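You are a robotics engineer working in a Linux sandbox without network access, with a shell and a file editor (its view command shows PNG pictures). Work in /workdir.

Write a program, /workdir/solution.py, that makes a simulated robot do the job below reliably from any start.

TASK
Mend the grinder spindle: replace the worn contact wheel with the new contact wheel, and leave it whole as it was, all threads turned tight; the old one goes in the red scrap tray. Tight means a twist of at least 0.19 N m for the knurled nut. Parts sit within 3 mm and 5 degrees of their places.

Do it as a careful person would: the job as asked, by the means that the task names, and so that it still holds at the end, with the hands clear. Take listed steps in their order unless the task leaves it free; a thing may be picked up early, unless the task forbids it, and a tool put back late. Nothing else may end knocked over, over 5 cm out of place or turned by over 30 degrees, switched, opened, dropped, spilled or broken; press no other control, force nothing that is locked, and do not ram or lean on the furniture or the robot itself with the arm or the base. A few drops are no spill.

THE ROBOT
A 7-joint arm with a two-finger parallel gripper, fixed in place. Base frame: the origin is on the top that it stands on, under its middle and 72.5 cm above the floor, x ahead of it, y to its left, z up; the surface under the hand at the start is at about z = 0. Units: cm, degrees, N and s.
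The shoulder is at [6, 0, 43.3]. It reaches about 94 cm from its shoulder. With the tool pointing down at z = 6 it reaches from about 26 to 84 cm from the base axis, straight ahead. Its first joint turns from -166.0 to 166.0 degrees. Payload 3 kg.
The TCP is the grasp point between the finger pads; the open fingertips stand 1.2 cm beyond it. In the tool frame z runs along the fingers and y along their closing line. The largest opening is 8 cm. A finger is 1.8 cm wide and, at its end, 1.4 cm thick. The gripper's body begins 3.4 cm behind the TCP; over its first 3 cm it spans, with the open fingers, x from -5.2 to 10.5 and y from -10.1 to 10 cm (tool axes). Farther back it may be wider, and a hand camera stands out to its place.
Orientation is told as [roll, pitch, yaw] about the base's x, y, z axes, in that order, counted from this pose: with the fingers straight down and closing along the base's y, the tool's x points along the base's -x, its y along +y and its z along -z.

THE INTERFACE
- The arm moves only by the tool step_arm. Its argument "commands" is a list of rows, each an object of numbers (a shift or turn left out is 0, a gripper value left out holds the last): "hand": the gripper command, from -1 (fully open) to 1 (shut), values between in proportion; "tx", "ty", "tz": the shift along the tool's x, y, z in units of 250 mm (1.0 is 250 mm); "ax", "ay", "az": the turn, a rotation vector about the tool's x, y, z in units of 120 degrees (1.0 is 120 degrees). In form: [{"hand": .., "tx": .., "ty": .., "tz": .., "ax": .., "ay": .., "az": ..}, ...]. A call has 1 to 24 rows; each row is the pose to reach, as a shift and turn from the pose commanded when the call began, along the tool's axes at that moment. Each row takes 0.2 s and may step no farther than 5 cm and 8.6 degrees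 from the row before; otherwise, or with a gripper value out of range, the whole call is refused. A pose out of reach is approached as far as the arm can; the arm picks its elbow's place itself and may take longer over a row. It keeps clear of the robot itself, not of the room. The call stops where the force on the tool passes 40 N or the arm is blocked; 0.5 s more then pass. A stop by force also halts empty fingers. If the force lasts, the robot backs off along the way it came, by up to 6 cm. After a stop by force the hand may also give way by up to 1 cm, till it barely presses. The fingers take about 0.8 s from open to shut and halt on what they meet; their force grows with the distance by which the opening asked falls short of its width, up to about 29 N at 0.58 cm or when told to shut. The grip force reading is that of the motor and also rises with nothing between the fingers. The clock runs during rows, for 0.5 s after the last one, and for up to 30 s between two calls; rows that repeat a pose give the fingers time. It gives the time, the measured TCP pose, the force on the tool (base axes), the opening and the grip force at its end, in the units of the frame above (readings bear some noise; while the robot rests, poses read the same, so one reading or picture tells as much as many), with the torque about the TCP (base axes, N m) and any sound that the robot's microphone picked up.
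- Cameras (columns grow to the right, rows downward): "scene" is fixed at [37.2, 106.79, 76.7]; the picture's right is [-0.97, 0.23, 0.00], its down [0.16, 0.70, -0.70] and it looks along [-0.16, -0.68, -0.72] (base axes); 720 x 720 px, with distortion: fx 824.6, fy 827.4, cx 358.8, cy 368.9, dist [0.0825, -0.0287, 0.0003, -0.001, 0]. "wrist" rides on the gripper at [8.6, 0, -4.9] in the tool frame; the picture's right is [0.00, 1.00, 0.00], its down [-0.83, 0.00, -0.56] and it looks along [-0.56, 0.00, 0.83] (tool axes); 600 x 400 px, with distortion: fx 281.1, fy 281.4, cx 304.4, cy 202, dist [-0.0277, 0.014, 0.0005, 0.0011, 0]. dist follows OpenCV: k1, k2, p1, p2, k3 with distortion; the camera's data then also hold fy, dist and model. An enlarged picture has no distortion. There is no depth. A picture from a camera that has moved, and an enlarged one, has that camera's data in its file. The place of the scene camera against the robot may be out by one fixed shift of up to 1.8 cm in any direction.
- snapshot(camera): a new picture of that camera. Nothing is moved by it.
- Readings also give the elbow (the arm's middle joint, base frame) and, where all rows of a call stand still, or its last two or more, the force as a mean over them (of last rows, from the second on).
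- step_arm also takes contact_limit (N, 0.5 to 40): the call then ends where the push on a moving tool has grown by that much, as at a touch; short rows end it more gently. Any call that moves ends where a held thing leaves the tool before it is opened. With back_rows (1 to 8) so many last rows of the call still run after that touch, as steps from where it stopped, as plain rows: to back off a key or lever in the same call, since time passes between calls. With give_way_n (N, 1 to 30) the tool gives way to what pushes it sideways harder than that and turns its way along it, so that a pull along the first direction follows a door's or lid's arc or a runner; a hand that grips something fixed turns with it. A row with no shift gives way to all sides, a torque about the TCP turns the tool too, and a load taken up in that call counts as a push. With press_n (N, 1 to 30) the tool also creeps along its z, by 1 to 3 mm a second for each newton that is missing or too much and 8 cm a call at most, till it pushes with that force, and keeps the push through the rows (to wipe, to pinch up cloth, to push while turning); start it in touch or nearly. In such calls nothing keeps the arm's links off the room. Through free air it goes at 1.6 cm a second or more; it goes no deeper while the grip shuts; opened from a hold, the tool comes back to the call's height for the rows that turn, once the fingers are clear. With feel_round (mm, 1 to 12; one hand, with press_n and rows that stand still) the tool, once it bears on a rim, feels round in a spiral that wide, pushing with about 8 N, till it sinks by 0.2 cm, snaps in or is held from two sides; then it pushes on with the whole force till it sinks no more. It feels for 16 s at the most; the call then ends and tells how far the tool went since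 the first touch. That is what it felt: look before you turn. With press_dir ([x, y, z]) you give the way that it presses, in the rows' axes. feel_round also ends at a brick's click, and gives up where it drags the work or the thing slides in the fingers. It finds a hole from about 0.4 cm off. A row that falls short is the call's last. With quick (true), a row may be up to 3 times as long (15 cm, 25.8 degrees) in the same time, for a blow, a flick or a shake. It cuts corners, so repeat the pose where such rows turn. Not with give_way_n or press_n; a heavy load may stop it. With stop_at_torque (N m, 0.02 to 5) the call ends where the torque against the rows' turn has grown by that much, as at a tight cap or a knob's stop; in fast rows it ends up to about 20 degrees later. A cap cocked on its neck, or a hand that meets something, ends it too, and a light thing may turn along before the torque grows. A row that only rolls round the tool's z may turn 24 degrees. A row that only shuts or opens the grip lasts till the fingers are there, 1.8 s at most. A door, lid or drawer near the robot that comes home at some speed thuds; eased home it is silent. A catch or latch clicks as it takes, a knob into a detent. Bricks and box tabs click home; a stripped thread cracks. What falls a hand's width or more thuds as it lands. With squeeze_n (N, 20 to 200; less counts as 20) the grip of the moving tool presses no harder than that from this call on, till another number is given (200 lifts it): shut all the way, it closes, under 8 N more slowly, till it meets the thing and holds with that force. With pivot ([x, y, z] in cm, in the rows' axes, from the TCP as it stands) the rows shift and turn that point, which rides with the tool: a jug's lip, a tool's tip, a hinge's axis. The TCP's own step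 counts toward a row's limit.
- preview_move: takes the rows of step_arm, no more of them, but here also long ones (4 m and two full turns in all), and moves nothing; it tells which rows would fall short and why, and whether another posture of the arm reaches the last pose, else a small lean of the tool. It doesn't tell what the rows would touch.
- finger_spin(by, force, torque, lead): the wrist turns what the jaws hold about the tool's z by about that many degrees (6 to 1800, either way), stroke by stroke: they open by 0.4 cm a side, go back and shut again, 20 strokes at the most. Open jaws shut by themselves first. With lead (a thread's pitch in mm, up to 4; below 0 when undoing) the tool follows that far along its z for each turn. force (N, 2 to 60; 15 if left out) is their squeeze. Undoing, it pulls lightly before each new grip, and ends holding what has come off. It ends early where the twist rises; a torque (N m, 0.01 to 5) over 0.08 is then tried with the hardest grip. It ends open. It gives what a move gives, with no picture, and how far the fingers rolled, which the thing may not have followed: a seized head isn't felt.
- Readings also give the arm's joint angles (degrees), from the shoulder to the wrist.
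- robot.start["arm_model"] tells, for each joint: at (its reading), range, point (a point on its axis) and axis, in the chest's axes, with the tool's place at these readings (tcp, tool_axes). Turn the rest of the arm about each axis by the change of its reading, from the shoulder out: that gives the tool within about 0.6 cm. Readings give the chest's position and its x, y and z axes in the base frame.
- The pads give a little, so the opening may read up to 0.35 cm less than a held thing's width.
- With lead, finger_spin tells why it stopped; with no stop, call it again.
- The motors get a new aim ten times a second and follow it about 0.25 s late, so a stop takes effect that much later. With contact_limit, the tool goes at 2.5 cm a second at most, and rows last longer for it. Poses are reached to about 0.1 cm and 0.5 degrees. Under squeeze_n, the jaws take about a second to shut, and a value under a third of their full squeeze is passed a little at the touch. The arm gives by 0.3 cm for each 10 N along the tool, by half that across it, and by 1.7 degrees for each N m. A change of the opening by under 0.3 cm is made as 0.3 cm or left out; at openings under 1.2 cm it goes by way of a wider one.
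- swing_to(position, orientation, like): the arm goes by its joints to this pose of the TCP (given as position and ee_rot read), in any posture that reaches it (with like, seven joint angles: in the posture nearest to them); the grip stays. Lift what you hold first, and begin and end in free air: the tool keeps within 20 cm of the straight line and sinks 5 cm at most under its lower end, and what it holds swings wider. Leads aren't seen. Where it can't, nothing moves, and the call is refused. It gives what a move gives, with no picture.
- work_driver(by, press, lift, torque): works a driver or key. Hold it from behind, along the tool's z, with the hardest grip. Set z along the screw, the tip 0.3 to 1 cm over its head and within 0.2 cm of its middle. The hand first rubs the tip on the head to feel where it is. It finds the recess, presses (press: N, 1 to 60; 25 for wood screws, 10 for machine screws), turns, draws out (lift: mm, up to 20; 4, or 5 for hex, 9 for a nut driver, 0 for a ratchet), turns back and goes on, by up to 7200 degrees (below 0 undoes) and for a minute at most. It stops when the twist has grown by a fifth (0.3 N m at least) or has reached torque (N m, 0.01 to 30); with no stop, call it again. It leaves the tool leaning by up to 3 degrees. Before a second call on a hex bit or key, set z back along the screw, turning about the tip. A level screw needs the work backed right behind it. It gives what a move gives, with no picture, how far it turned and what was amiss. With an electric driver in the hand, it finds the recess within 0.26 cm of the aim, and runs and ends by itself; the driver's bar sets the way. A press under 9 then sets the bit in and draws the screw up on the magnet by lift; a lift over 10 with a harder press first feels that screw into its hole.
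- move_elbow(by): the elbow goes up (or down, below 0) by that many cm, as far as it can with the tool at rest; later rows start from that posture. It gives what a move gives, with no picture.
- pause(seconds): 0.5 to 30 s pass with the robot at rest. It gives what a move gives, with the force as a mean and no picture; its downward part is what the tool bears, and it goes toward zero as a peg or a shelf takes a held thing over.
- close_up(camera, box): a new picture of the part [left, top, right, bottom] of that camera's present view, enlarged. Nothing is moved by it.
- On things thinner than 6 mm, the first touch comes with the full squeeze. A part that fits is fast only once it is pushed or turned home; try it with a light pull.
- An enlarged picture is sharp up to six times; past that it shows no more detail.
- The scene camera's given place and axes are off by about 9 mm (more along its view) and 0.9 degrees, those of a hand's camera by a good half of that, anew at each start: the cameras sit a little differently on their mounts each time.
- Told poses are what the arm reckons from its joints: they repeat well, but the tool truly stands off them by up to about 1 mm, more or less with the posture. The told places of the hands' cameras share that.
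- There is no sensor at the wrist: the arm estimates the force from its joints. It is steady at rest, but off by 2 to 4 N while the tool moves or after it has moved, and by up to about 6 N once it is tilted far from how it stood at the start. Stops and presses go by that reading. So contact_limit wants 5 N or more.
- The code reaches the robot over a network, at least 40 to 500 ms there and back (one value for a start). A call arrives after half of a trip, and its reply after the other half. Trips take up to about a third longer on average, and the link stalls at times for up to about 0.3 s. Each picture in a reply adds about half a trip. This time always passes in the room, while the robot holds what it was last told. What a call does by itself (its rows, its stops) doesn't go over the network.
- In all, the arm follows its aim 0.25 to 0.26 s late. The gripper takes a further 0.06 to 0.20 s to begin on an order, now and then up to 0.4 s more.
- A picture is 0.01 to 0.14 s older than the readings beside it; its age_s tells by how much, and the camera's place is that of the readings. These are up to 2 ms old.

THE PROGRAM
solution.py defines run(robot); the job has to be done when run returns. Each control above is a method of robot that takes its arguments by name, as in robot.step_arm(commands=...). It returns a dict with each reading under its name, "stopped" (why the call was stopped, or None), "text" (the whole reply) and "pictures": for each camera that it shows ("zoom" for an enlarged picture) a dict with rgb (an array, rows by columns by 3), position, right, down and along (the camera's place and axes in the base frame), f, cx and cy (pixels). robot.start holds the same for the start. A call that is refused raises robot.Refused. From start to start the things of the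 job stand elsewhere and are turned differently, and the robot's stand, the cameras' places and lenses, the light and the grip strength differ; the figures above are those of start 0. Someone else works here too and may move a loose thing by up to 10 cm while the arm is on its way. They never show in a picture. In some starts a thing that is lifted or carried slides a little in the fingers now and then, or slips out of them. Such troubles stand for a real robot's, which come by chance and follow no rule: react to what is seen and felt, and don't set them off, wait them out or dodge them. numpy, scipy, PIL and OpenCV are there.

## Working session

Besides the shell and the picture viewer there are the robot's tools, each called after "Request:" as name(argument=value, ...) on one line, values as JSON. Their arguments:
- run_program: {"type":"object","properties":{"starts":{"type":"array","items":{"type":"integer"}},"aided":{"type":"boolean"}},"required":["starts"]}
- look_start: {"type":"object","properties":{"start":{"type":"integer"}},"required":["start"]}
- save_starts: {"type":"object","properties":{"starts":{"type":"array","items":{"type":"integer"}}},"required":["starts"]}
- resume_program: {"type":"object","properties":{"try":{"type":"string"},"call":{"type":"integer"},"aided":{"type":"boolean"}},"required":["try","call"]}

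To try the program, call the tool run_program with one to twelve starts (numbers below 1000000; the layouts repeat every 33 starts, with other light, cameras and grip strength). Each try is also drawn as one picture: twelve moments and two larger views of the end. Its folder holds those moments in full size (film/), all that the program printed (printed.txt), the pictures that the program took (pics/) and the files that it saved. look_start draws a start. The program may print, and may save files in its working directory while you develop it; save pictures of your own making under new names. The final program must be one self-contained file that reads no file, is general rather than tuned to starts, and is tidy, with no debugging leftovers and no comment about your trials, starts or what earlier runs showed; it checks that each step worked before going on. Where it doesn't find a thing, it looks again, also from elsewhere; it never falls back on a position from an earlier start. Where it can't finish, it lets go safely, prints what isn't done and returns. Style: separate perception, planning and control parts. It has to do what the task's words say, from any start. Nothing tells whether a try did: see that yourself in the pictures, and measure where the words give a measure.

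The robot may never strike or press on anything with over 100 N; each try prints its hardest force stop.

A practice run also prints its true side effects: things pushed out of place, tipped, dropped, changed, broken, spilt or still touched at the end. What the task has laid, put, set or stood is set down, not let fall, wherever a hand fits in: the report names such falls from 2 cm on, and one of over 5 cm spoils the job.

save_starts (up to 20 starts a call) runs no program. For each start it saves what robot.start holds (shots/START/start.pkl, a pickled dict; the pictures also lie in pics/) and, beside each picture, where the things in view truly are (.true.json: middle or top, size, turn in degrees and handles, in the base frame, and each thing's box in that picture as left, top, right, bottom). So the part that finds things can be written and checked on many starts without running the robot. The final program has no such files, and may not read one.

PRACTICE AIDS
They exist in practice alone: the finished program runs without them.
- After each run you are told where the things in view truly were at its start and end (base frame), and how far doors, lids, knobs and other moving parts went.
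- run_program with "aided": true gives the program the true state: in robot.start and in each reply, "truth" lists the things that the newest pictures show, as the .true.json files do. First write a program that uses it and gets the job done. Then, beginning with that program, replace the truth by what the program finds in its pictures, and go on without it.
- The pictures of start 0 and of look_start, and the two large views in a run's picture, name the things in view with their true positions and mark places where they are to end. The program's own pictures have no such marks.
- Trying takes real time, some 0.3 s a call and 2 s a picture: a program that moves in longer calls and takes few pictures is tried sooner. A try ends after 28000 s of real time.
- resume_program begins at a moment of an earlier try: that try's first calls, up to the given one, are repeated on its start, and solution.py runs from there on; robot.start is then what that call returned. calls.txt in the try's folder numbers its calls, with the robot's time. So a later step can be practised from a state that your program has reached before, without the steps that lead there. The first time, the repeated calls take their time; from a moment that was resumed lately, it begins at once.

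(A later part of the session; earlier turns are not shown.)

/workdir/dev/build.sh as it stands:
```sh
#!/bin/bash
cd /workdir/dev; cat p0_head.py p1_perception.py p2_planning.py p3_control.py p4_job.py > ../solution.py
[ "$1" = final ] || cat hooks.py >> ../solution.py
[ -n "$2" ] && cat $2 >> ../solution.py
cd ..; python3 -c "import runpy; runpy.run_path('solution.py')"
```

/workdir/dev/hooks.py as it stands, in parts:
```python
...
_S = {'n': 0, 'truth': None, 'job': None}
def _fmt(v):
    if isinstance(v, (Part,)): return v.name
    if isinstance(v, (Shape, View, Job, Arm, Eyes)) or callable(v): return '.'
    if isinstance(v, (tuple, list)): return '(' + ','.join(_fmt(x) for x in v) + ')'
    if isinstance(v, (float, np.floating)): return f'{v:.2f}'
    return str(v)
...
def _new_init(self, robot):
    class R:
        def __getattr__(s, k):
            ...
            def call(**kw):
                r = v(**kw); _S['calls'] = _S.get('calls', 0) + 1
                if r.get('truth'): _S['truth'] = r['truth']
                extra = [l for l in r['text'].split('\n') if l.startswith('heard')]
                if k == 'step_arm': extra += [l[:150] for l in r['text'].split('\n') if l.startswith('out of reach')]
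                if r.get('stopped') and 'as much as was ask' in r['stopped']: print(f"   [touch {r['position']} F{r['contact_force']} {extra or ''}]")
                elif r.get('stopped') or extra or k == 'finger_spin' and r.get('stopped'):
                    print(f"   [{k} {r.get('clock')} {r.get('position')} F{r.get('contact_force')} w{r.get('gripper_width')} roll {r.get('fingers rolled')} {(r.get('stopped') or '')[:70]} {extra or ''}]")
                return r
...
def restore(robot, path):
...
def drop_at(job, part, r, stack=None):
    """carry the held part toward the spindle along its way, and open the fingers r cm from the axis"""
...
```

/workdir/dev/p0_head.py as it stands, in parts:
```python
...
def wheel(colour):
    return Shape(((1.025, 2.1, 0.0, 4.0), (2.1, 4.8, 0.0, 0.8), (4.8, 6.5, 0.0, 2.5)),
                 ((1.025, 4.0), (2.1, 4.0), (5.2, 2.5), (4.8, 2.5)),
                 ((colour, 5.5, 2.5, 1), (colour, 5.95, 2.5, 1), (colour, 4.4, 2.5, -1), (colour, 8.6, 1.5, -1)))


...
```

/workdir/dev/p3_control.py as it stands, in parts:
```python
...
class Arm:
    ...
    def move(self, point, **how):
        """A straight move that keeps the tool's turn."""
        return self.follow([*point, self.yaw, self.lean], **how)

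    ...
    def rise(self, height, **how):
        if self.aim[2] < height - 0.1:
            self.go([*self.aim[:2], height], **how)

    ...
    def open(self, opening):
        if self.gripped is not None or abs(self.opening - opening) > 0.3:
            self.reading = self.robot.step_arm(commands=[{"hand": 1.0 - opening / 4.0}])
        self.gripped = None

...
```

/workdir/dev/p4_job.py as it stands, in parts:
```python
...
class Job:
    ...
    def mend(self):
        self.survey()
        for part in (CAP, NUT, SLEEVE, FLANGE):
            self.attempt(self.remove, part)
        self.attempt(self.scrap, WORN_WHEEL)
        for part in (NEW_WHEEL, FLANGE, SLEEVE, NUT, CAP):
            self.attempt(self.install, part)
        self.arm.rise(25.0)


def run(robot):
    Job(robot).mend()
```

Request:
resume_program(try="020_start4", call=182, aided=true)

```text
start 4: the program ran to its end; ended at 616 s after 96 calls; force stops 0; side effects: spindle cap on the floor; picture: runs/024_start4/film.png
truly, at the start (base frame, cm): new contact wheel middle [16.3, 22.4, 2.0], turned -104.0 degrees; clamp flange middle [27.4, 36.2, 8.0], turned -135.0 degrees; spacer sleeve middle [27.4, 36.2, 9.3], turned -135.0 degrees; knurled nut middle [27.4, 36.2, 10.9], turned -135.0 degrees; thread cap middle [27.4, 36.2, 13.1], turned -135.0 degrees; worn contact wheel middle [27.4, 36.2, 5.4], turned -135.0 degrees; red scrap tray top [50.7, 55.3, 0.4], turned -135.0 degrees
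truly, at the end (base frame, cm): new contact wheel middle [27.4, 36.2, 5.4], turned -73.0 degrees; clamp flange middle [15.6, 36.6, 0.6], turned -97.0 degrees; spacer sleeve middle [14.9, 42.8, 0.7], turned -118.0 degrees; knurled nut middle [12.0, 33.0, 0.8], turned 129.0 degrees; worn contact wheel middle [51.0, 55.3, 2.4], turned -14.0 degrees; red scrap tray top [50.7, 55.3, 0.4], turned -135.0 degrees; leaflet middle [53.7, 19.9, 13.3], turned -138.0 degrees; red scrap tray middle [50.7, 55.3, 1.5], turned -135.0 degrees
```

Request:
resume_program(try="020_start4", call=182, aided=true)

```text
start 4: the program ran to its end; ended at 636 s after 108 calls; force stops 0; side effects: spindle flange on the floor; picture: runs/025_start4/film.png
truly, at the start (base frame, cm): new contact wheel middle [16.3, 22.4, 2.0], turned -104.0 degrees; clamp flange middle [27.4, 36.2, 8.0], turned -135.0 degrees; spacer sleeve middle [27.4, 36.2, 9.3], turned -135.0 degrees; knurled nut middle [27.4, 36.2, 10.9], turned -135.0 degrees; thread cap middle [27.4, 36.2, 13.1], turned -135.0 degrees; worn contact wheel middle [27.4, 36.2, 5.4], turned -135.0 degrees; red scrap tray top [50.7, 55.3, 0.4], turned -135.0 degrees
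truly, at the end (base frame, cm): new contact wheel middle [27.4, 36.2, 5.4], turned -74.0 degrees; clamp flange middle [-142.8, 149.7, -69.9], turned 141.0 degrees; spacer sleeve middle [22.3, 39.4, 6.6], turned -125.0 degrees; knurled nut middle [18.3, 35.5, 2.0], turned 95.0 degrees; thread cap middle [25.7, 39.0, 5.0], turned -130.0 degrees; worn contact wheel middle [51.0, 55.3, 2.4], turned -14.0 degrees; red scrap tray top [50.7, 55.3, 0.4], turned -135.0 degrees; leaflet middle [53.7, 19.9, 13.3], turned -138.0 degrees; red scrap tray middle [50.7, 55.3, 1.5], turned -135.0 degrees
```

Request:
resume_program(try="020_start4", call=182, aided=true)

```text
start 4: the program ran to its end; ended at 636 s after 109 calls; force stops 0; side effects: none; picture: runs/026_start4/film.png
truly, at the start (base frame, cm): new contact wheel middle [16.3, 22.4, 2.0], turned -104.0 degrees; clamp flange middle [27.4, 36.2, 8.0], turned -135.0 degrees; spacer sleeve middle [27.4, 36.2, 9.3], turned -135.0 degrees; knurled nut middle [27.4, 36.2, 10.9], turned -135.0 degrees; thread cap middle [27.4, 36.2, 13.1], turned -135.0 degrees; worn contact wheel middle [27.4, 36.2, 5.4], turned -135.0 degrees; red scrap tray top [50.7, 55.3, 0.4], turned -135.0 degrees
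truly, at the end (base frame, cm): new contact wheel middle [27.4, 36.2, 5.4], turned -74.0 degrees; clamp flange middle [23.7, 36.0, 8.1], turned -137.0 degrees; spacer sleeve middle [17.9, 42.1, 1.6], turned -125.0 degrees; knurled nut middle [21.9, 35.9, 6.7], turned 133.0 degrees; thread cap middle [25.8, 39.0, 5.2], turned -150.0 degrees; worn contact wheel middle [51.0, 55.3, 2.4], turned -14.0 degrees; red scrap tray top [50.7, 55.3, 0.4], turned -135.0 degrees; leaflet middle [53.7, 19.9, 13.3], turned -138.0 degrees; red scrap tray middle [50.7, 55.3, 1.5], turned -135.0 degrees
```

Request:
resume_program(try="020_start4", call=182, aided=true)

```text
start 4: the program ran to its end; ended at 609 s after 93 calls; force stops 0; side effects: none; picture: runs/027_start4/film.png
truly, at the start (base frame, cm): new contact wheel middle [16.3, 22.4, 2.0], turned -104.0 degrees; clamp flange middle [27.4, 36.2, 8.0], turned -135.0 degrees; spacer sleeve middle [27.4, 36.2, 9.3], turned -135.0 degrees; knurled nut middle [27.4, 36.2, 10.9], turned -135.0 degrees; thread cap middle [27.4, 36.2, 13.1], turned -135.0 degrees; worn contact wheel middle [27.4, 36.2, 5.4], turned -135.0 degrees; red scrap tray top [50.7, 55.3, 0.4], turned -135.0 degrees
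truly, at the end (base frame, cm): new contact wheel middle [27.4, 36.2, 5.4], turned -74.0 degrees; clamp flange middle [22.8, 36.2, 7.2], turned -128.0 degrees; spacer sleeve middle [19.0, 40.5, 0.7], turned -120.0 degrees; knurled nut middle [-6.8, 34.3, 0.8], turned 100.0 degrees; thread cap middle [25.7, 39.1, 5.2], turned -147.0 degrees; worn contact wheel middle [51.0, 55.3, 2.4], turned -14.0 degrees; red scrap tray top [50.7, 55.3, 0.4], turned -135.0 degrees; leaflet middle [53.7, 19.9, 13.3], turned -138.0 degrees; red scrap tray middle [50.7, 55.3, 1.5], turned -135.0 degrees
```

Request:
resume_program(try="020_start4", call=182, aided=true)

```text
start 4: the program ran to its end; ended at 634 s after 108 calls; force stops 0; side effects: none; picture: runs/028_start4/film.png
truly, at the start (base frame, cm): new contact wheel middle [16.3, 22.4, 2.0], turned -104.0 degrees; clamp flange middle [27.4, 36.2, 8.0], turned -135.0 degrees; spacer sleeve middle [27.4, 36.2, 9.3], turned -135.0 degrees; knurled nut middle [27.4, 36.2, 10.9], turned -135.0 degrees; thread cap middle [27.4, 36.2, 13.1], turned -135.0 degrees; worn contact wheel middle [27.4, 36.2, 5.4], turned -135.0 degrees; red scrap tray top [50.7, 55.3, 0.4], turned -135.0 degrees
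truly, at the end (base frame, cm): new contact wheel middle [27.5, 36.2, 5.4], turned -73.0 degrees; clamp flange middle [7.8, 37.5, 0.6], turned -175.0 degrees; spacer sleeve middle [13.9, 45.7, 0.7], turned -137.0 degrees; knurled nut middle [24.0, 35.5, 7.6], turned 42.0 degrees; thread cap middle [19.8, 50.1, 1.0], turned -128.0 degrees; worn contact wheel middle [51.0, 55.3, 2.4], turned -14.0 degrees; red scrap tray top [50.7, 55.3, 0.4], turned -135.0 degrees; leaflet middle [53.7, 19.9, 13.3], turned -138.0 degrees; red scrap tray middle [50.7, 55.3, 1.5], turned -135.0 degrees
```

Request:
resume_program(try="020_start4", call=182, aided=true)

```text
start 4: the program ran to its end; ended at 635 s after 108 calls; force stops 0; side effects: spindle spacer on the floor; picture: runs/029_start4/film.png
truly, at the start (base frame, cm): new contact wheel middle [16.3, 22.4, 2.0], turned -104.0 degrees; clamp flange middle [27.4, 36.2, 8.0], turned -135.0 degrees; spacer sleeve middle [27.4, 36.2, 9.3], turned -135.0 degrees; knurled nut middle [27.4, 36.2, 10.9], turned -135.0 degrees; thread cap middle [27.4, 36.2, 13.1], turned -135.0 degrees; worn contact wheel middle [27.4, 36.2, 5.4], turned -135.0 degrees; red scrap tray top [50.7, 55.3, 0.4], turned -135.0 degrees
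truly, at the end (base frame, cm): new contact wheel middle [27.4, 36.2, 5.4], turned -74.0 degrees; clamp flange middle [7.2, 35.8, 0.6], turned -19.0 degrees; knurled nut middle [23.2, 35.9, 6.7], turned 52.0 degrees; thread cap middle [24.1, 42.2, 1.3], turned -154.0 degrees; worn contact wheel middle [51.0, 55.3, 2.4], turned -14.0 degrees; red scrap tray top [50.7, 55.3, 0.4], turned -135.0 degrees; leaflet middle [53.7, 19.9, 13.3], turned -138.0 degrees; red scrap tray middle [50.7, 55.3, 1.5], turned -135.0 degrees
```

```bash
cd /workdir && sort -k2,3 -k4,4 dev/drops.log
```

```text
1 clamp flange   r1.0 foot 13.9 -> r 11.8 z 0.6 tilt 0
2 clamp flange   r2.0 foot 13.9 -> r 204.5 z -69.9 tilt 90
3 clamp flange   r3.0 foot 13.9 -> r 3.7 z 8.1 tilt 2
4 clamp flange   r4.5 foot 12.5 -> r 4.6 z 7.2 tilt 19
5 clamp flange   r6.0 foot 11.5 -> r 19.6 z 0.6 tilt 0
6 clamp flange   r7.2 foot 10.7 -> r 20.2 z 0.6 tilt 180
0 clamp flange   r8.2 foot 11.4 -> r 8.6 z 2.0 tilt 15
3 knurled nut    r1.0 foot 13.9 -> r 5.5 z 6.7 tilt 180
5 knurled nut    r3.0 foot 13.9 -> r 3.7 z 7.5 tilt 25
6 knurled nut    r4.5 foot 13.8 -> r 4.5 z 6.7 tilt 0
0 knurled nut    r6.0 foot 10.8 -> r 11.0 z 0.8 tilt 180
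1 knurled nut    r7.2 foot 9.1 -> r 15.6 z 0.8 tilt 180
2 knurled nut    r8.2 foot 9.1 -> r 9.1 z 2.1 tilt 90
4 knurled nut it slipped out of the fingers
5 spacer sleeve  r1.0 foot 13.9 -> r 16.5 z 0.7 tilt 180
6 spacer sleeve  r2.0 foot 13.9 -> r 186.5 z -71.0 tilt 90
0 spacer sleeve  r3.0 foot 13.8 -> r 3.6 z 5.6 tilt 90
2 spacer sleeve  r6.0 foot 9.4 -> r 6.0 z 6.6 tilt 0
3 spacer sleeve  r7.2 foot 9.1 -> r 11.2 z 1.6 tilt 90
4 spacer sleeve  r8.2 foot 9.1 -> r 9.4 z 0.7 tilt 0
1 spacer sleeve it slipped out of the fingers
0 thread cap     r1.0 foot 13.9 -> r 21.1 z 1.2 tilt 90
1 thread cap     r2.0 foot 13.9 -> r 72.3 z -71.3 tilt 90
2 thread cap     r3.0 foot 13.8 -> r 3.2 z 5.0 tilt 0
3 thread cap     r4.5 foot 12.6 -> r 3.2 z 5.2 tilt 90
4 thread cap     r6.0 foot 10.2 -> r 6.0 z 6.9 tilt 0
5 thread cap     r7.2 foot 7.9 -> r 15.8 z 1.0 tilt 0
6 thread cap     r8.2 foot 7.9 -> r 6.8 z 1.3 tilt 146
```

```bash
cd /workdir
python3 - <<'EOF'
def sub(path, a, b, n=1):
    s=open(path).read(); assert s.count(a)>=1, (path, a); open(path,'w').write(s.replace(a,b) if n==0 else s.replace(a,b,n))
sub('dev/p0_head.py',"(2.1, 4.8, 0.0, 0.8)","(2.1, 4.8, 0.0, 0.6)")
j='dev/p4_job.py'
sub(j,'''        self.arm.rise(25.0)


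def run(robot):
    Job(robot).mend()
''','''        self.arm.rise(25.0)

    def withdraw(self):
        """Lower what is in the fingers till it bears on something, let go and get clear."""
        arm = self.arm
        if arm.holding:
            arm.move([*arm.aim[:2], 1.3], step=0.4, touch=6.0)
        arm.open(min(arm.opening + 2.0, 8.0))
        arm.move([*arm.aim[:2], max(arm.aim[2], 25.0)], step=1.5)


def run(robot):
    job = Job(robot)
    try:
        job.mend()
    except (Trouble, robot.Refused) as trouble:
        job.withdraw()
        print(f"Not finished: {trouble}.")
''')
k='dev/hooks.py'
sub(k,"def _fmt(v):","def print(*a):\n    open('log.txt', 'a').write(' '.join(str(x) for x in a) + '\\n')\ndef say(*a):\n    import builtins; builtins.print(*a)\ndef _fmt(v):")
sub(k,"elif r.get('stopped') or extra","elif 'left the tool' in (r.get('stopped') or ''): print(f\"   [SLIP {r['clock']} {r['position']} r={np.linalg.norm(r['position'][:2] - self.spindle):.1f} {extra or ''}]\")\n                elif r.get('stopped') or extra")
EOF
dev/build.sh
```

```text
(no output)
```

Request:
run_program(starts=[2,5,6,7,8,9,10,18,21,27,32,13], aided=true)

```text
start 2: the program ran to its end; ended at 1060 s after 341 calls; force stops 2, the hardest at 40 N; side effects: none; picture: runs/030_start2/film.png
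truly, at the start (base frame, cm): new contact wheel middle [31.1, -6.3, 2.0], turned 107.0 degrees; clamp flange middle [39.7, -23.9, 8.0], turned 135.0 degrees; spacer sleeve middle [39.7, -23.9, 9.3], turned 135.0 degrees; knurled nut middle [39.7, -23.9, 10.9], turned 135.0 degrees; thread cap middle [39.7, -23.9, 13.1], turned 135.0 degrees; worn contact wheel middle [39.7, -23.9, 5.4], turned 135.0 degrees; red scrap tray top [58.8, -47.2, 0.4], turned 135.0 degrees; leaflet middle [13.0, -41.4, 13.3], turned 122.0 degrees
truly, at the end (base frame, cm): new contact wheel middle [39.7, -23.9, 5.4], turned 117.0 degrees; clamp flange middle [39.8, -23.9, 8.0], turned 135.0 degrees; spacer sleeve middle [39.8, -23.9, 9.3], turned 135.0 degrees; knurled nut middle [39.7, -23.9, 10.9], turned 9.0 degrees; thread cap middle [39.7, -23.9, 13.1], turned 135.0 degrees; worn contact wheel middle [58.8, -47.3, 2.4], turned -102.0 degrees; red scrap tray top [58.8, -47.2, 0.4], turned 135.0 degrees; leaflet middle [13.0, -41.4, 13.3], turned 122.0 degrees; red scrap tray middle [58.8, -47.2, 1.5], turned 135.0 degrees

start 5: the program ran to its end; ended at 825 s after 303 calls; force stops 0; side effects: none; picture: runs/030_start5/film.png
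truly, at the start (base frame, cm): new contact wheel middle [29.0, 8.0, 2.0], turned 20.0 degrees; clamp flange middle [41.6, 22.1, 8.0], turned -135.0 degrees; spacer sleeve middle [41.6, 22.1, 9.3], turned -135.0 degrees; knurled nut middle [41.6, 22.1, 10.9], turned -135.0 degrees; thread cap middle [41.6, 22.1, 13.1], turned -135.0 degrees; worn contact wheel middle [41.6, 22.1, 5.4], turned -135.0 degrees; red scrap tray top [64.9, 41.2, 0.4], turned -135.0 degrees
truly, at the end (base frame, cm): new contact wheel middle [41.5, 22.1, 5.4], turned 33.0 degrees; clamp flange middle [41.5, 22.1, 8.0], turned -135.0 degrees; spacer sleeve middle [41.6, 22.1, 9.3], turned -135.0 degrees; knurled nut middle [41.6, 22.1, 10.9], turned -115.0 degrees; thread cap middle [41.6, 22.1, 13.1], turned -135.0 degrees; worn contact wheel middle [64.6, 40.8, 2.4], turned 0.0 degrees; red scrap tray top [64.9, 41.2, 0.4], turned -135.0 degrees; red scrap tray middle [64.9, 41.2, 1.5], turned -135.0 degrees; leaflet middle [77.3, 9.3, 13.3], turned -131.0 degrees

start 6: the program ran to its end; ended at 797 s after 294 calls; force stops 0; side effects: none; picture: runs/030_start6/film.png
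truly, at the start (base frame, cm): new contact wheel middle [44.2, 8.6, 2.0], turned 134.0 degrees; clamp flange middle [46.8, -9.8, 8.0], turned 135.0 degrees; spacer sleeve middle [46.8, -9.8, 9.3], turned 135.0 degrees; knurled nut middle [46.8, -9.8, 10.9], turned 135.0 degrees; thread cap middle [46.8, -9.8, 13.1], turned 135.0 degrees; worn contact wheel middle [46.8, -9.8, 5.4], turned 135.0 degrees; red scrap tray top [65.9, -33.1, 0.4], turned 135.0 degrees; leaflet middle [23.6, -35.6, 13.3], turned 134.0 degrees
truly, at the end (base frame, cm): new contact wheel middle [46.8, -9.7, 5.4], turned 98.0 degrees; clamp flange middle [46.8, -9.7, 8.0], turned 135.0 degrees; spacer sleeve middle [46.9, -9.7, 9.3], turned 135.0 degrees; knurled nut middle [46.8, -9.8, 10.9], turned 111.0 degrees; thread cap middle [46.8, -9.8, 13.1], turned 136.0 degrees; worn contact wheel middle [65.9, -33.1, 2.4], turned -120.0 degrees; red scrap tray top [65.9, -33.1, 0.4], turned 135.0 degrees; leaflet middle [23.6, -35.6, 13.3], turned 134.0 degrees; red scrap tray middle [65.9, -33.1, 1.5], turned 135.0 degrees

start 7: the program ran to its end; ended at 867 s after 318 calls; force stops 0; side effects: none; picture: runs/030_start7/film.png
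truly, at the start (base frame, cm): new contact wheel middle [19.1, -18.5, 2.0], turned 75.0 degrees; clamp flange middle [11.2, -35.0, 8.0], turned 90.0 degrees; spacer sleeve middle [11.2, -35.0, 9.3], turned 90.0 degrees; knurled nut middle [11.2, -35.0, 10.9], turned 90.0 degrees; thread cap middle [11.2, -35.0, 13.1], turned 90.0 degrees; worn contact wheel middle [11.2, -35.0, 5.4], turned 90.0 degrees; red scrap tray top [8.2, -65.0, 0.4], turned 90.0 degrees; red scrap tray middle [8.2, -65.0, 1.5], turned 90.0 degrees; leaflet middle [-19.3, -42.8, 13.3], turned 88.0 degrees
truly, at the end (base frame, cm): new contact wheel middle [11.2, -35.0, 5.4], turned 77.0 degrees; clamp flange middle [11.2, -35.0, 8.0], turned 90.0 degrees; spacer sleeve middle [11.2, -35.0, 9.3], turned 82.0 degrees; knurled nut middle [11.2, -35.0, 10.9], turned -98.0 degrees; thread cap middle [11.2, -35.0, 13.1], turned 90.0 degrees; worn contact wheel middle [7.9, -65.0, 2.4], turned -167.0 degrees; red scrap tray top [8.2, -65.0, 0.4], turned 90.0 degrees; leaflet middle [-19.3, -42.8, 13.3], turned 88.0 degrees; red scrap tray middle [8.2, -65.0, 1.5], turned 90.0 degrees

start 8: the program ran to its end; ended at 776 s after 306 calls; force stops 0; side effects: none; picture: runs/030_start8/film.png
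truly, at the start (base frame, cm): new contact wheel middle [23.0, -6.5, 2.0], turned 157.0 degrees; clamp flange middle [43.3, -13.3, 8.0], turned 135.0 degrees; spacer sleeve middle [43.3, -13.3, 9.3], turned 135.0 degrees; knurled nut middle [43.3, -13.3, 10.9], turned 135.0 degrees; thread cap middle [43.3, -13.3, 13.1], turned 135.0 degrees; worn contact wheel middle [43.3, -13.3, 5.4], turned 135.0 degrees; red scrap tray top [62.4, -36.6, 0.4], turned 135.0 degrees; leaflet middle [35.4, -44.7, 13.3], turned 143.0 degrees
truly, at the end (base frame, cm): new contact wheel middle [43.3, -13.3, 5.4], turned 176.0 degrees; clamp flange middle [43.2, -13.3, 8.0], turned 135.0 degrees; spacer sleeve middle [43.3, -13.3, 9.3], turned 136.0 degrees; knurled nut middle [43.3, -13.3, 10.9], turned -74.0 degrees; thread cap middle [43.3, -13.3, 13.1], turned 133.0 degrees; worn contact wheel middle [62.3, -36.5, 2.4], turned -128.0 degrees; red scrap tray top [62.4, -36.6, 0.4], turned 135.0 degrees; leaflet middle [35.4, -44.7, 13.3], turned 143.0 degrees; red scrap tray middle [62.4, -36.6, 1.5], turned 135.0 degrees

start 9: the program ran to its end; ended at 761 s after 309 calls; force stops 0; side effects: none; picture: runs/030_start9/film.png
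truly, at the start (base frame, cm): new contact wheel middle [27.6, 7.6, 2.0], turned -158.0 degrees; clamp flange middle [45.0, 16.2, 8.0], turned 180.0 degrees; spacer sleeve middle [45.0, 16.2, 9.3], turned 180.0 degrees; knurled nut middle [45.0, 16.2, 10.9], turned 180.0 degrees; thread cap middle [45.0, 16.2, 13.1], turned 180.0 degrees; worn contact wheel middle [45.0, 16.2, 5.4], turned 180.0 degrees; red scrap tray top [75.0, 13.2, 0.4], turned 180.0 degrees
truly, at the end (base frame, cm): new contact wheel middle [45.0, 16.2, 5.4], turned -135.0 degrees; clamp flange middle [45.1, 16.2, 8.0], turned -179.0 degrees; spacer sleeve middle [45.0, 16.2, 9.3], turned 180.0 degrees; knurled nut middle [45.0, 16.2, 10.9], turned 6.0 degrees; thread cap middle [45.0, 16.2, 13.1], turned 180.0 degrees; worn contact wheel middle [75.1, 13.2, 2.4], turned -61.0 degrees; red scrap tray top [75.0, 13.2, 0.4], turned 180.0 degrees; leaflet middle [42.6, -16.4, 13.3], turned -171.0 degrees; red scrap tray middle [75.0, 13.2, 1.5], turned 180.0 degrees

start 10: the program ran to its end; ended at 747 s after 317 calls; force stops 0; side effects: none; picture: runs/030_start10/film.png
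truly, at the start (base frame, cm): new contact wheel middle [25.3, 5.9, 2.0], turned -175.0 degrees; clamp flange middle [45.0, 6.2, 8.0], turned 180.0 degrees; spacer sleeve middle [45.0, 6.2, 9.3], turned 180.0 degrees; knurled nut middle [45.0, 6.2, 10.9], turned 180.0 degrees; thread cap middle [45.0, 6.2, 13.1], turned 180.0 degrees; worn contact wheel middle [45.0, 6.2, 5.4], turned 180.0 degrees; red scrap tray top [75.0, 3.2, 0.4], turned 180.0 degrees; leaflet middle [62.5, -19.7, 13.3], turned -174.0 degrees
truly, at the end (base frame, cm): new contact wheel middle [45.0, 6.2, 5.4], turned 168.0 degrees; clamp flange middle [45.0, 6.2, 8.0], turned 179.0 degrees; spacer sleeve middle [45.0, 6.2, 9.3], turned 179.0 degrees; knurled nut middle [45.0, 6.2, 10.9], turned -7.0 degrees; thread cap middle [45.0, 6.2, 13.1], turned 180.0 degrees; worn contact wheel middle [75.0, 3.2, 2.4], turned -67.0 degrees; red scrap tray top [75.0, 3.2, 0.4], turned 180.0 degrees; leaflet middle [62.5, -19.7, 13.3], turned -174.0 degrees; red scrap tray middle [75.0, 3.2, 1.5], turned 180.0 degrees

start 18: the program ran to its end; ended at 59 s after 104 calls; force stops 0; side effects: none; picture: runs/030_start18/film.png
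truly, at the start (base frame, cm): new contact wheel middle [28.2, -8.6, 2.0], turned 92.0 degrees; clamp flange middle [21.2, -25.0, 8.0], turned 90.0 degrees; spacer sleeve middle [21.2, -25.0, 9.3], turned 90.0 degrees; knurled nut middle [21.2, -25.0, 10.9], turned 90.0 degrees; thread cap middle [21.2, -25.0, 13.1], turned 90.0 degrees; worn contact wheel middle [21.2, -25.0, 5.4], turned 90.0 degrees; red scrap tray top [18.2, -55.0, 0.4], turned 90.0 degrees
truly, at the end (base frame, cm): new contact wheel middle [28.2, -8.6, 2.0], turned 92.0 degrees; clamp flange middle [21.2, -25.0, 8.0], turned 90.0 degrees; spacer sleeve middle [21.2, -25.0, 9.3], turned 90.0 degrees; knurled nut middle [21.2, -25.0, 10.9], turned 90.0 degrees; thread cap middle [21.2, -25.0, 13.1], turned 90.0 degrees; worn contact wheel middle [21.2, -25.0, 5.4], turned 90.0 degrees; red scrap tray top [18.2, -55.0, 0.4], turned 90.0 degrees; leaflet middle [-5.9, -39.5, 13.3], turned 91.0 degrees; red scrap tray middle [18.2, -55.0, 1.5], turned 90.0 degrees

start 21: the program ran to its end; ended at 826 s after 334 calls; force stops 1, the hardest at 40 N; side effects: none; picture: runs/030_start21/film.png
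truly, at the start (base frame, cm): new contact wheel middle [30.0, 2.9, 2.0], turned 159.0 degrees; clamp flange middle [43.3, -13.3, 8.0], turned 135.0 degrees; spacer sleeve middle [43.3, -13.3, 9.3], turned 135.0 degrees; knurled nut middle [43.3, -13.3, 10.9], turned 135.0 degrees; thread cap middle [43.3, -13.3, 13.1], turned 135.0 degrees; worn contact wheel middle [43.3, -13.3, 5.4], turned 135.0 degrees; red scrap tray top [62.4, -36.6, 0.4], turned 135.0 degrees; leaflet middle [23.3, -33.3, 13.3], turned 139.0 degrees
truly, at the end (base frame, cm): new contact wheel middle [43.3, -13.3, 5.4], turned 145.0 degrees; clamp flange middle [43.3, -13.3, 8.0], turned 135.0 degrees; spacer sleeve middle [43.3, -13.3, 9.3], turned 136.0 degrees; knurled nut middle [43.3, -13.3, 10.9], turned -66.0 degrees; thread cap middle [43.3, -13.3, 13.1], turned 135.0 degrees; worn contact wheel middle [62.3, -36.6, 2.4], turned -128.0 degrees; red scrap tray top [62.4, -36.6, 0.4], turned 135.0 degrees; leaflet middle [23.3, -33.3, 13.3], turned 139.0 degrees; red scrap tray middle [62.4, -36.6, 1.5], turned 135.0 degrees

start 27: the program ran to its end; ended at 818 s after 330 calls; force stops 2, the hardest at 40 N; side effects: none; picture: runs/030_start27/film.png
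truly, at the start (base frame, cm): new contact wheel middle [11.1, -28.0, 2.0], turned 57.0 degrees; clamp flange middle [11.2, -45.0, 8.0], turned 90.0 degrees; spacer sleeve middle [11.2, -45.0, 9.3], turned 90.0 degrees; knurled nut middle [11.2, -45.0, 10.9], turned 90.0 degrees; thread cap middle [11.2, -45.0, 13.1], turned 90.0 degrees; worn contact wheel middle [11.2, -45.0, 5.4], turned 90.0 degrees; red scrap tray top [8.2, -75.0, 0.4], turned 90.0 degrees
truly, at the end (base frame, cm): new contact wheel middle [11.2, -45.0, 5.4], turned 23.0 degrees; clamp flange middle [11.1, -45.0, 8.0], turned 90.0 degrees; spacer sleeve middle [11.2, -45.0, 9.3], turned 90.0 degrees; knurled nut middle [11.2, -45.0, 10.9], turned 81.0 degrees; thread cap middle [11.2, -45.0, 13.1], turned 89.0 degrees; worn contact wheel middle [7.9, -74.4, 2.4], turned -135.0 degrees; red scrap tray top [8.2, -75.0, 0.4], turned 90.0 degrees; leaflet middle [-17.3, -56.9, 13.3], turned 104.0 degrees; red scrap tray middle [8.2, -75.0, 1.5], turned 90.0 degrees

start 32: the program ran to its end; ended at 779 s after 304 calls; force stops 0; side effects: none; picture: runs/030_start32/film.png
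truly, at the start (base frame, cm): new contact wheel middle [15.1, -15.6, 2.0], turned 111.0 degrees; clamp flange middle [36.2, -20.4, 8.0], turned 135.0 degrees; spacer sleeve middle [36.2, -20.4, 9.3], turned 135.0 degrees; knurled nut middle [36.2, -20.4, 10.9], turned 135.0 degrees; thread cap middle [36.2, -20.4, 13.1], turned 135.0 degrees; worn contact wheel middle [36.2, -20.4, 5.4], turned 135.0 degrees; red scrap tray top [55.3, -43.7, 0.4], turned 135.0 degrees
truly, at the end (base frame, cm): new contact wheel middle [36.2, -20.4, 5.4], turned 127.0 degrees; clamp flange middle [36.2, -20.3, 8.0], turned 134.0 degrees; spacer sleeve middle [36.2, -20.4, 9.3], turned 132.0 degrees; knurled nut middle [36.2, -20.4, 10.9], turned -41.0 degrees; thread cap middle [36.2, -20.4, 13.1], turned 134.0 degrees; worn contact wheel middle [55.2, -43.7, 2.4], turned -123.0 degrees; red scrap tray top [55.3, -43.7, 0.4], turned 135.0 degrees; red scrap tray middle [55.3, -43.7, 1.5], turned 135.0 degrees; leaflet middle [19.1, -56.5, 13.3], turned 136.0 degrees

start 13: the program ran to its end; ended at 768 s after 301 calls; force stops 0; side effects: none; picture: runs/030_start13/film.png
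truly, at the start (base frame, cm): new contact wheel middle [5.5, 33.5, 2.0], turned -139.0 degrees; clamp flange middle [20.3, 43.3, 8.0], turned -135.0 degrees; spacer sleeve middle [20.3, 43.3, 9.3], turned -135.0 degrees; knurled nut middle [20.3, 43.3, 10.9], turned -135.0 degrees; thread cap middle [20.3, 43.3, 13.1], turned -135.0 degrees; worn contact wheel middle [20.3, 43.3, 5.4], turned -135.0 degrees; red scrap tray top [43.7, 62.4, 0.4], turned -135.0 degrees
truly, at the end (base frame, cm): new contact wheel middle [20.3, 43.3, 5.4], turned -148.0 degrees; clamp flange middle [20.3, 43.3, 8.0], turned -134.0 degrees; spacer sleeve middle [20.3, 43.3, 9.3], turned -135.0 degrees; knurled nut middle [20.3, 43.3, 10.9], turned 55.0 degrees; thread cap middle [20.3, 43.3, 13.1], turned -135.0 degrees; worn contact wheel middle [43.3, 62.1, 2.4], turned -18.0 degrees; red scrap tray top [43.7, 62.4, 0.4], turned -135.0 degrees; leaflet middle [44.3, 25.5, 13.3], turned -140.0 degrees; red scrap tray middle [43.7, 62.4, 1.5], turned -135.0 degrees
```

```bash
cd /workdir; cat > dev/digest.sh <<'EOF'
#!/bin/bash
# digest.sh RUN : the notable lines of each try
cd /workdir; for d in runs/$1_start*; do echo "=== $d"; grep -E "SLIP|^[a-zA-Z]|step_arm|False|None @.*(measure|height_on)|(measure|height_on)[^>]*> None|seek\(" $d/log.txt | grep -v -E "heard: pop|^calib|seek\(new contact wheel,\(\.,\.,\.,\.,\.\)" | cut -c1-${2:-170} | head -${3:-14}; done
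EOF
chmod +x dev/digest.sh; dev/digest.sh 030
```

```text
=== runs/030_start10
   [step_arm 737.2 [44.91, 6.24, 13.47] F[-5.1, -0.5, 14.3] w2.32 roll None  ['heard: snap']]
=== runs/030_start13
   [step_arm 426.6 [20.39, 43.39, 6.7] F[2.4, 2.2, -3.4] w4.13 roll None stopped in row 2: it sank and bears again, or is held from two sides;  ]
   [step_arm 508.9 [20.29, 43.26, 10.05] F[-2.2, 0.9, -0.6] w3.11 roll None stopped in row 2: it sank and bears again, or is held from two sides;  ]
=== runs/030_start18
   [step_arm 35.4 [21.23, -24.95, 17.1] F[-1.0, 0.3, 1.3] w4.58 roll None  ['out of reach, approached as far as the arm can: row 1 (row 1: joint 4 at its end (1 is at the
thread cap: the arm did not get there (out of reach)
thread cap: the hand finds no room for it
   [step_arm 47.3 [21.12, -24.99, 17.07] F[-0.3, 0.2, 0.6] w4.58 roll None  ['out of reach, approached as far as the arm can: row 1 (row 1: joint 4 at its end (1 is at th
thread cap: the arm did not get there (out of reach)
thread cap: the hand finds no room for it
thread cap: the hand finds no room for it
thread cap: the hand finds no room for it
Not finished: the thread cap could not be handled.
=== runs/030_start2
knurled nut: the nut does not come off
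new contact wheel: the arm did not get there (stopped in row 9: the force on the tool changed by as much as was asked; the commanded pose now lies on the row's line, as f
 671.9 seek(new contact wheel) -> [36.64 -3.69] @[42.87 -9.14 34.01] w6.4 q0.99 v30 TRUE [36.8, -3.7] z0.0 tilt 0
=== runs/030_start21
   [SLIP 517.4 [54.99, -10.84, 4.13] r=12.0 ]
spacer sleeve: it slipped out of the fingers
 526.6 seek(spacer sleeve) -> [ 57.12 -10.26] @[ 55.03 -10.84  34.01] w5.42 q1.00 v35 TRUE [57.3, -10.2] z0.0 tilt 0
   [step_arm 603.5 [43.25, -13.31, 12.6] F[-0.8, -1.1, -1.7] w4.03 roll None stopped in row 6: the force on the tool passed its limit at 40 N (the  ]
=== runs/030_start27
   [step_arm 437.1 [11.37, -32.76, 7.66] F[4.5, 3.0, -5.0] w4.08 roll None stopped in row 9: the force on the tool passed its limit at 40 N (the  ]
new contact wheel: the arm did not get there (stopped in row 9: the force on the tool passed its limit at 40 N (the readings are from after the stop); the commanded pose 
   [step_arm 437.9 [11.29, -32.77, 7.6] F[1.8, 0.2, -3.1] w4.08 roll None stopped in row 1: the force on the tool passed its limit at 40 N (the  ]
new contact wheel: the arm did not get there (stopped in row 1: the force on the tool passed its limit at 40 N (the readings are from after the stop); the commanded pose 
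=== runs/030_start32
=== runs/030_start5
   [step_arm 813.1 [41.52, 22.05, 13.5] F[-7.6, -5.7, 14.0] w2.31 roll None  ['heard: snap']]
=== runs/030_start6
   [step_arm 786.9 [46.83, -9.76, 13.39] F[-6.7, 4.2, 15.1] w2.32 roll None  ['heard: snap']]
=== runs/030_start7
   [step_arm 481.3 [11.19, -34.99, 6.71] F[-1.1, -1.8, -1.8] w4.12 roll None stopped in row 2: it sank and bears again, or is held from two sides;  ]
 538.8 measure(spacer sleeve,[ 31.16 -47.06]) -> None @[ 31.13 -47.08   5.99] w7.95 q0.95 v34 TRUE [32.2, -56.1] z0.0 tilt 0
 538.8 seek(spacer sleeve,(.)) -> [ 32.2  -56.18] @[ 31.13 -47.08   5.99] w7.95 q0.95 v35 TRUE [32.2, -56.1] z0.0 tilt 0
=== runs/030_start8
   [SLIP 42.9 [55.29, -3.24, 4.07] r=15.7 ]
thread cap: it slipped out of the fingers
  51.4 seek(thread cap) -> [54.07 -3.48] @[55.28 -3.25 33.97] w4.59 q0.98 v11 TRUE [54.1, -3.4] z0.0 tilt 0
   [step_arm 425.1 [43.29, -13.26, 6.74] F[0.0, -0.4, -3.5] w4.06 roll None stopped in row 2: it sank and bears again, or is held from two sides;  ]
 514.0 measure(knurled nut,[49.22  4.66]) -> None @[49.2   4.66  6.42] w8.0 q1.00 v36 TRUE [43.7, 9.3] z0.0 tilt 0
 514.0 seek(knurled nut,(.)) -> [43.56  9.37] @[49.2   4.66  6.42] w8.0 q1.00 v37 TRUE [43.7, 9.3] z0.0 tilt 0
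=== runs/030_start9
   [step_arm 425.8 [44.9, 16.17, 6.78] F[0.5, 1.4, -3.3] w4.14 roll None stopped in row 2: it sank and bears again, or is held from two sides;  ]
   [step_arm 754.4 [45.01, 16.19, 13.45] F[-3.5, -1.6, 10.1] w2.3 roll None  ['heard: snap']]
```

```bash
cd /workdir; wc -l dev/p*.py dev/hooks.py; cat dev/p0_head.py
```

```text
  135 dev/p0_head.py
  296 dev/p1_perception.py
  138 dev/p2_planning.py
  161 dev/p3_control.py
  405 dev/p4_job.py
  107 dev/hooks.py
 1242 total
"""Replace the contact wheel of the grinder spindle.

The cap, nut, sleeve and flange are taken off and parked on the bench, the worn wheel goes into the
scrap tray, the new wheel onto the shaft, and the rest goes back on in reverse order.  The shaft is
longer than the fingers, so the flange and the wheels are held with the hand leaning, which lets
the shaft pass between the gripper's body and its camera.

Units: cm, degrees, N; all places are in the robot's base frame, with the bench top at z = 0.
"""
from dataclasses import dataclass

import cv2
import numpy as np
from scipy.optimize import least_squares
from scipy.spatial.transform import Rotation


class Trouble(Exception):
    """The job cannot be finished."""


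class Setback(Trouble):
    """A step failed, and may be tried again."""


# ======================================================================================
# The parts and the hand
# ======================================================================================

@dataclass(frozen=True)
class Shape:
    """A body of revolution, with heights counted from its foot."""
    rings: tuple        # what it is made of: (inner radius, outer radius, bottom, top)
    edges: tuple = ()   # its sharp circular edges: (radius, height)
    marks: tuple = ()   # circles that show a colour (+1) or lack it (-1): (colour, radius, height, sign)

    @property
    def radius(self):
        return max(ring[1] for ring in self.rings)

    @property
    def height(self):
        return max(ring[3] for ring in self.rings)

    def raised(self, by):
        return Shape(tuple((a, b, low + by, high + by) for a, b, low, high in self.rings),
                     tuple((r, z + by) for r, z in self.edges),
                     tuple((c, r, z + by, s) for c, r, z, s in self.marks))

    def __add__(self, other):
        return Shape(self.rings + other.rings, self.edges + other.edges, self.marks + other.marks)


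def collar(colour, bore, radius, height):
    return Shape(((bore, radius, 0.0, height),),
                 ((radius, 0.0), (radius, height), (bore, height), (bore, 0.0)),
                 ((colour, 0.8 * radius, height, 1), (colour, 0.8 * radius, 0.1, 1),
                  (colour, radius + 0.6 * height + 0.3, height / 2, -1)))


def wheel(colour):
    return Shape(((1.025, 2.1, 0.0, 4.0), (2.1, 4.8, 0.0, 0.6), (4.8, 6.5, 0.0, 2.5)),
                 ((1.025, 4.0), (2.1, 4.0), (5.2, 2.5), (4.8, 2.5)),
                 ((colour, 5.5, 2.5, 1), (colour, 5.95, 2.5, 1), (colour, 4.4, 2.5, -1), (colour, 8.6, 1.5, -1)))


@dataclass(frozen=True)
class Part:
    name: str
    shape: Shape
    seat: float     # height of its foot on the spindle
    width: float    # diameter where it is gripped
    grip: float     # height of the TCP above its foot
    lean: float     # how far the hand leans to hold it


CAP_SHAPE = Shape(((0.0, 1.2, 0.0, 1.6), (0.0, 1.0, 1.6, 1.8), (0.0, 0.8, 1.8, 2.0)),
                  ((1.2, 0.0), (1.2, 1.6), (0.8, 2.0)),
                  (("red", 0.7, 1.7, 1), ("red", 0.9, 0.2, 1), ("red", 2.6, 1.0, -1)))
CAP = Part("thread cap", CAP_SHAPE, 12.1, 2.4, 1.4, 0.0)
NUT = Part("knurled nut", collar("black", 0.64, 2.1, 1.6), 10.08, 4.2, 1.4, 0.0)
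SLEEVE = Part("spacer sleeve", collar("brass", 1.025, 1.6, 1.4), 8.6, 3.2, 1.4, 0.0)
FLANGE = Part("clamp flange", collar("blue", 1.025, 2.6, 1.2), 7.4, 5.2, 1.62, 45.0)
WORN_WHEEL = Part("worn contact wheel", wheel("brown"), 3.4, 4.2, 3.3, 45.0)
NEW_WHEEL = Part("new contact wheel", wheel("orange"), 3.4, 4.2, 3.3, 45.0)

STACK = (WORN_WHEEL, FLANGE, SLEEVE, NUT, CAP)      # from the bottom up

STUD_TOP = 13.05
SPINDLE_BASE = Shape(((0.0, 7.8, 0.0, 1.4), (0.0, 3.6, 0.0, 3.4)))
SHAFT = Shape(((0.0, 1.0, 0.0, 9.5), (0.0, 0.6, 9.5, 12.9)), ((0.5, STUD_TOP),))
THREAD_PITCH_MM = 1.75
THREAD_START = 11.15            # the nut's foot, where it meets its thread
NUT_TORQUE = 0.24               # N m that the nut has to withstand
NUT_TORQUE_SNUG = 0.35          # N m that it is given after that, if the grip allows
TRAY = Shape(((0.0, 13.0, 0.0, 3.0),))
TRAY_SIDE = 19.0
TRAY_FLOOR = 0.4

SHOULDER = np.array([6.0, 0.0, 43.3])
STAND_CORNERS = np.array([[-24.0, -13.0], [13.0, 21.0]])    # the plate that the robot stands on
STAND_TOP = 10.0
TOOL_DOWN = np.diag([-1.0, 1.0, -1.0])
TRAVEL_HEIGHT = 17.8            # of the TCP: the empty hand clears the spindle
HEADROOM = 1.0                  # between a carried part and what it passes over
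LITTLE_THINGS_TOP = 1.7         # a carried part keeps above this anywhere on the bench
LOOKOUT_HEIGHT = 34.0           # of the TCP: the hand clears all that stands on the bench


def spindle_with(parts):
    return sum((part.shape.raised(part.seat) for part in parts), SHAFT)


def tool_axes(yaw, lean):
    """The tool's axes with its camera side raised by `lean`; at yaw 0 the camera is on the -x side."""
    return (Rotation.from_euler("z", yaw, degrees=True).as_matrix() @ TOOL_DOWN
            @ Rotation.from_euler("y", lean, degrees=True).as_matrix())


def heading(yaw):
    return np.array([np.cos(np.radians(yaw)), np.sin(np.radians(yaw))])


def bearing(xy):
    """The direction in which a place lies from the arm's first joint."""
    return float(np.degrees(np.arctan2(xy[1] - SHOULDER[1], xy[0] - SHOULDER[0])))


def finger_boxes(opening, margin=0.0):
    """The corners of boxes that hold the fingers, in tool axes."""
    pieces = (((1.25 + margin, 0.0, 1.45), (-0.65 - margin, 0.0, 1.45)),
              ((-0.65, 0.9, 1.6), (-2.2, 1.5, 2.7)), ((-2.0, 0.8, 2.8), (-3.4, 0.8, 2.8)))
    return [np.array([(x, side * (opening / 2 + y), z) for z, inner, outer in piece
                      for y in (inner - margin, outer + margin) for x in (-0.95 - margin, 0.95 + margin)])
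            for piece in pieces for side in (-1, 1)]
```

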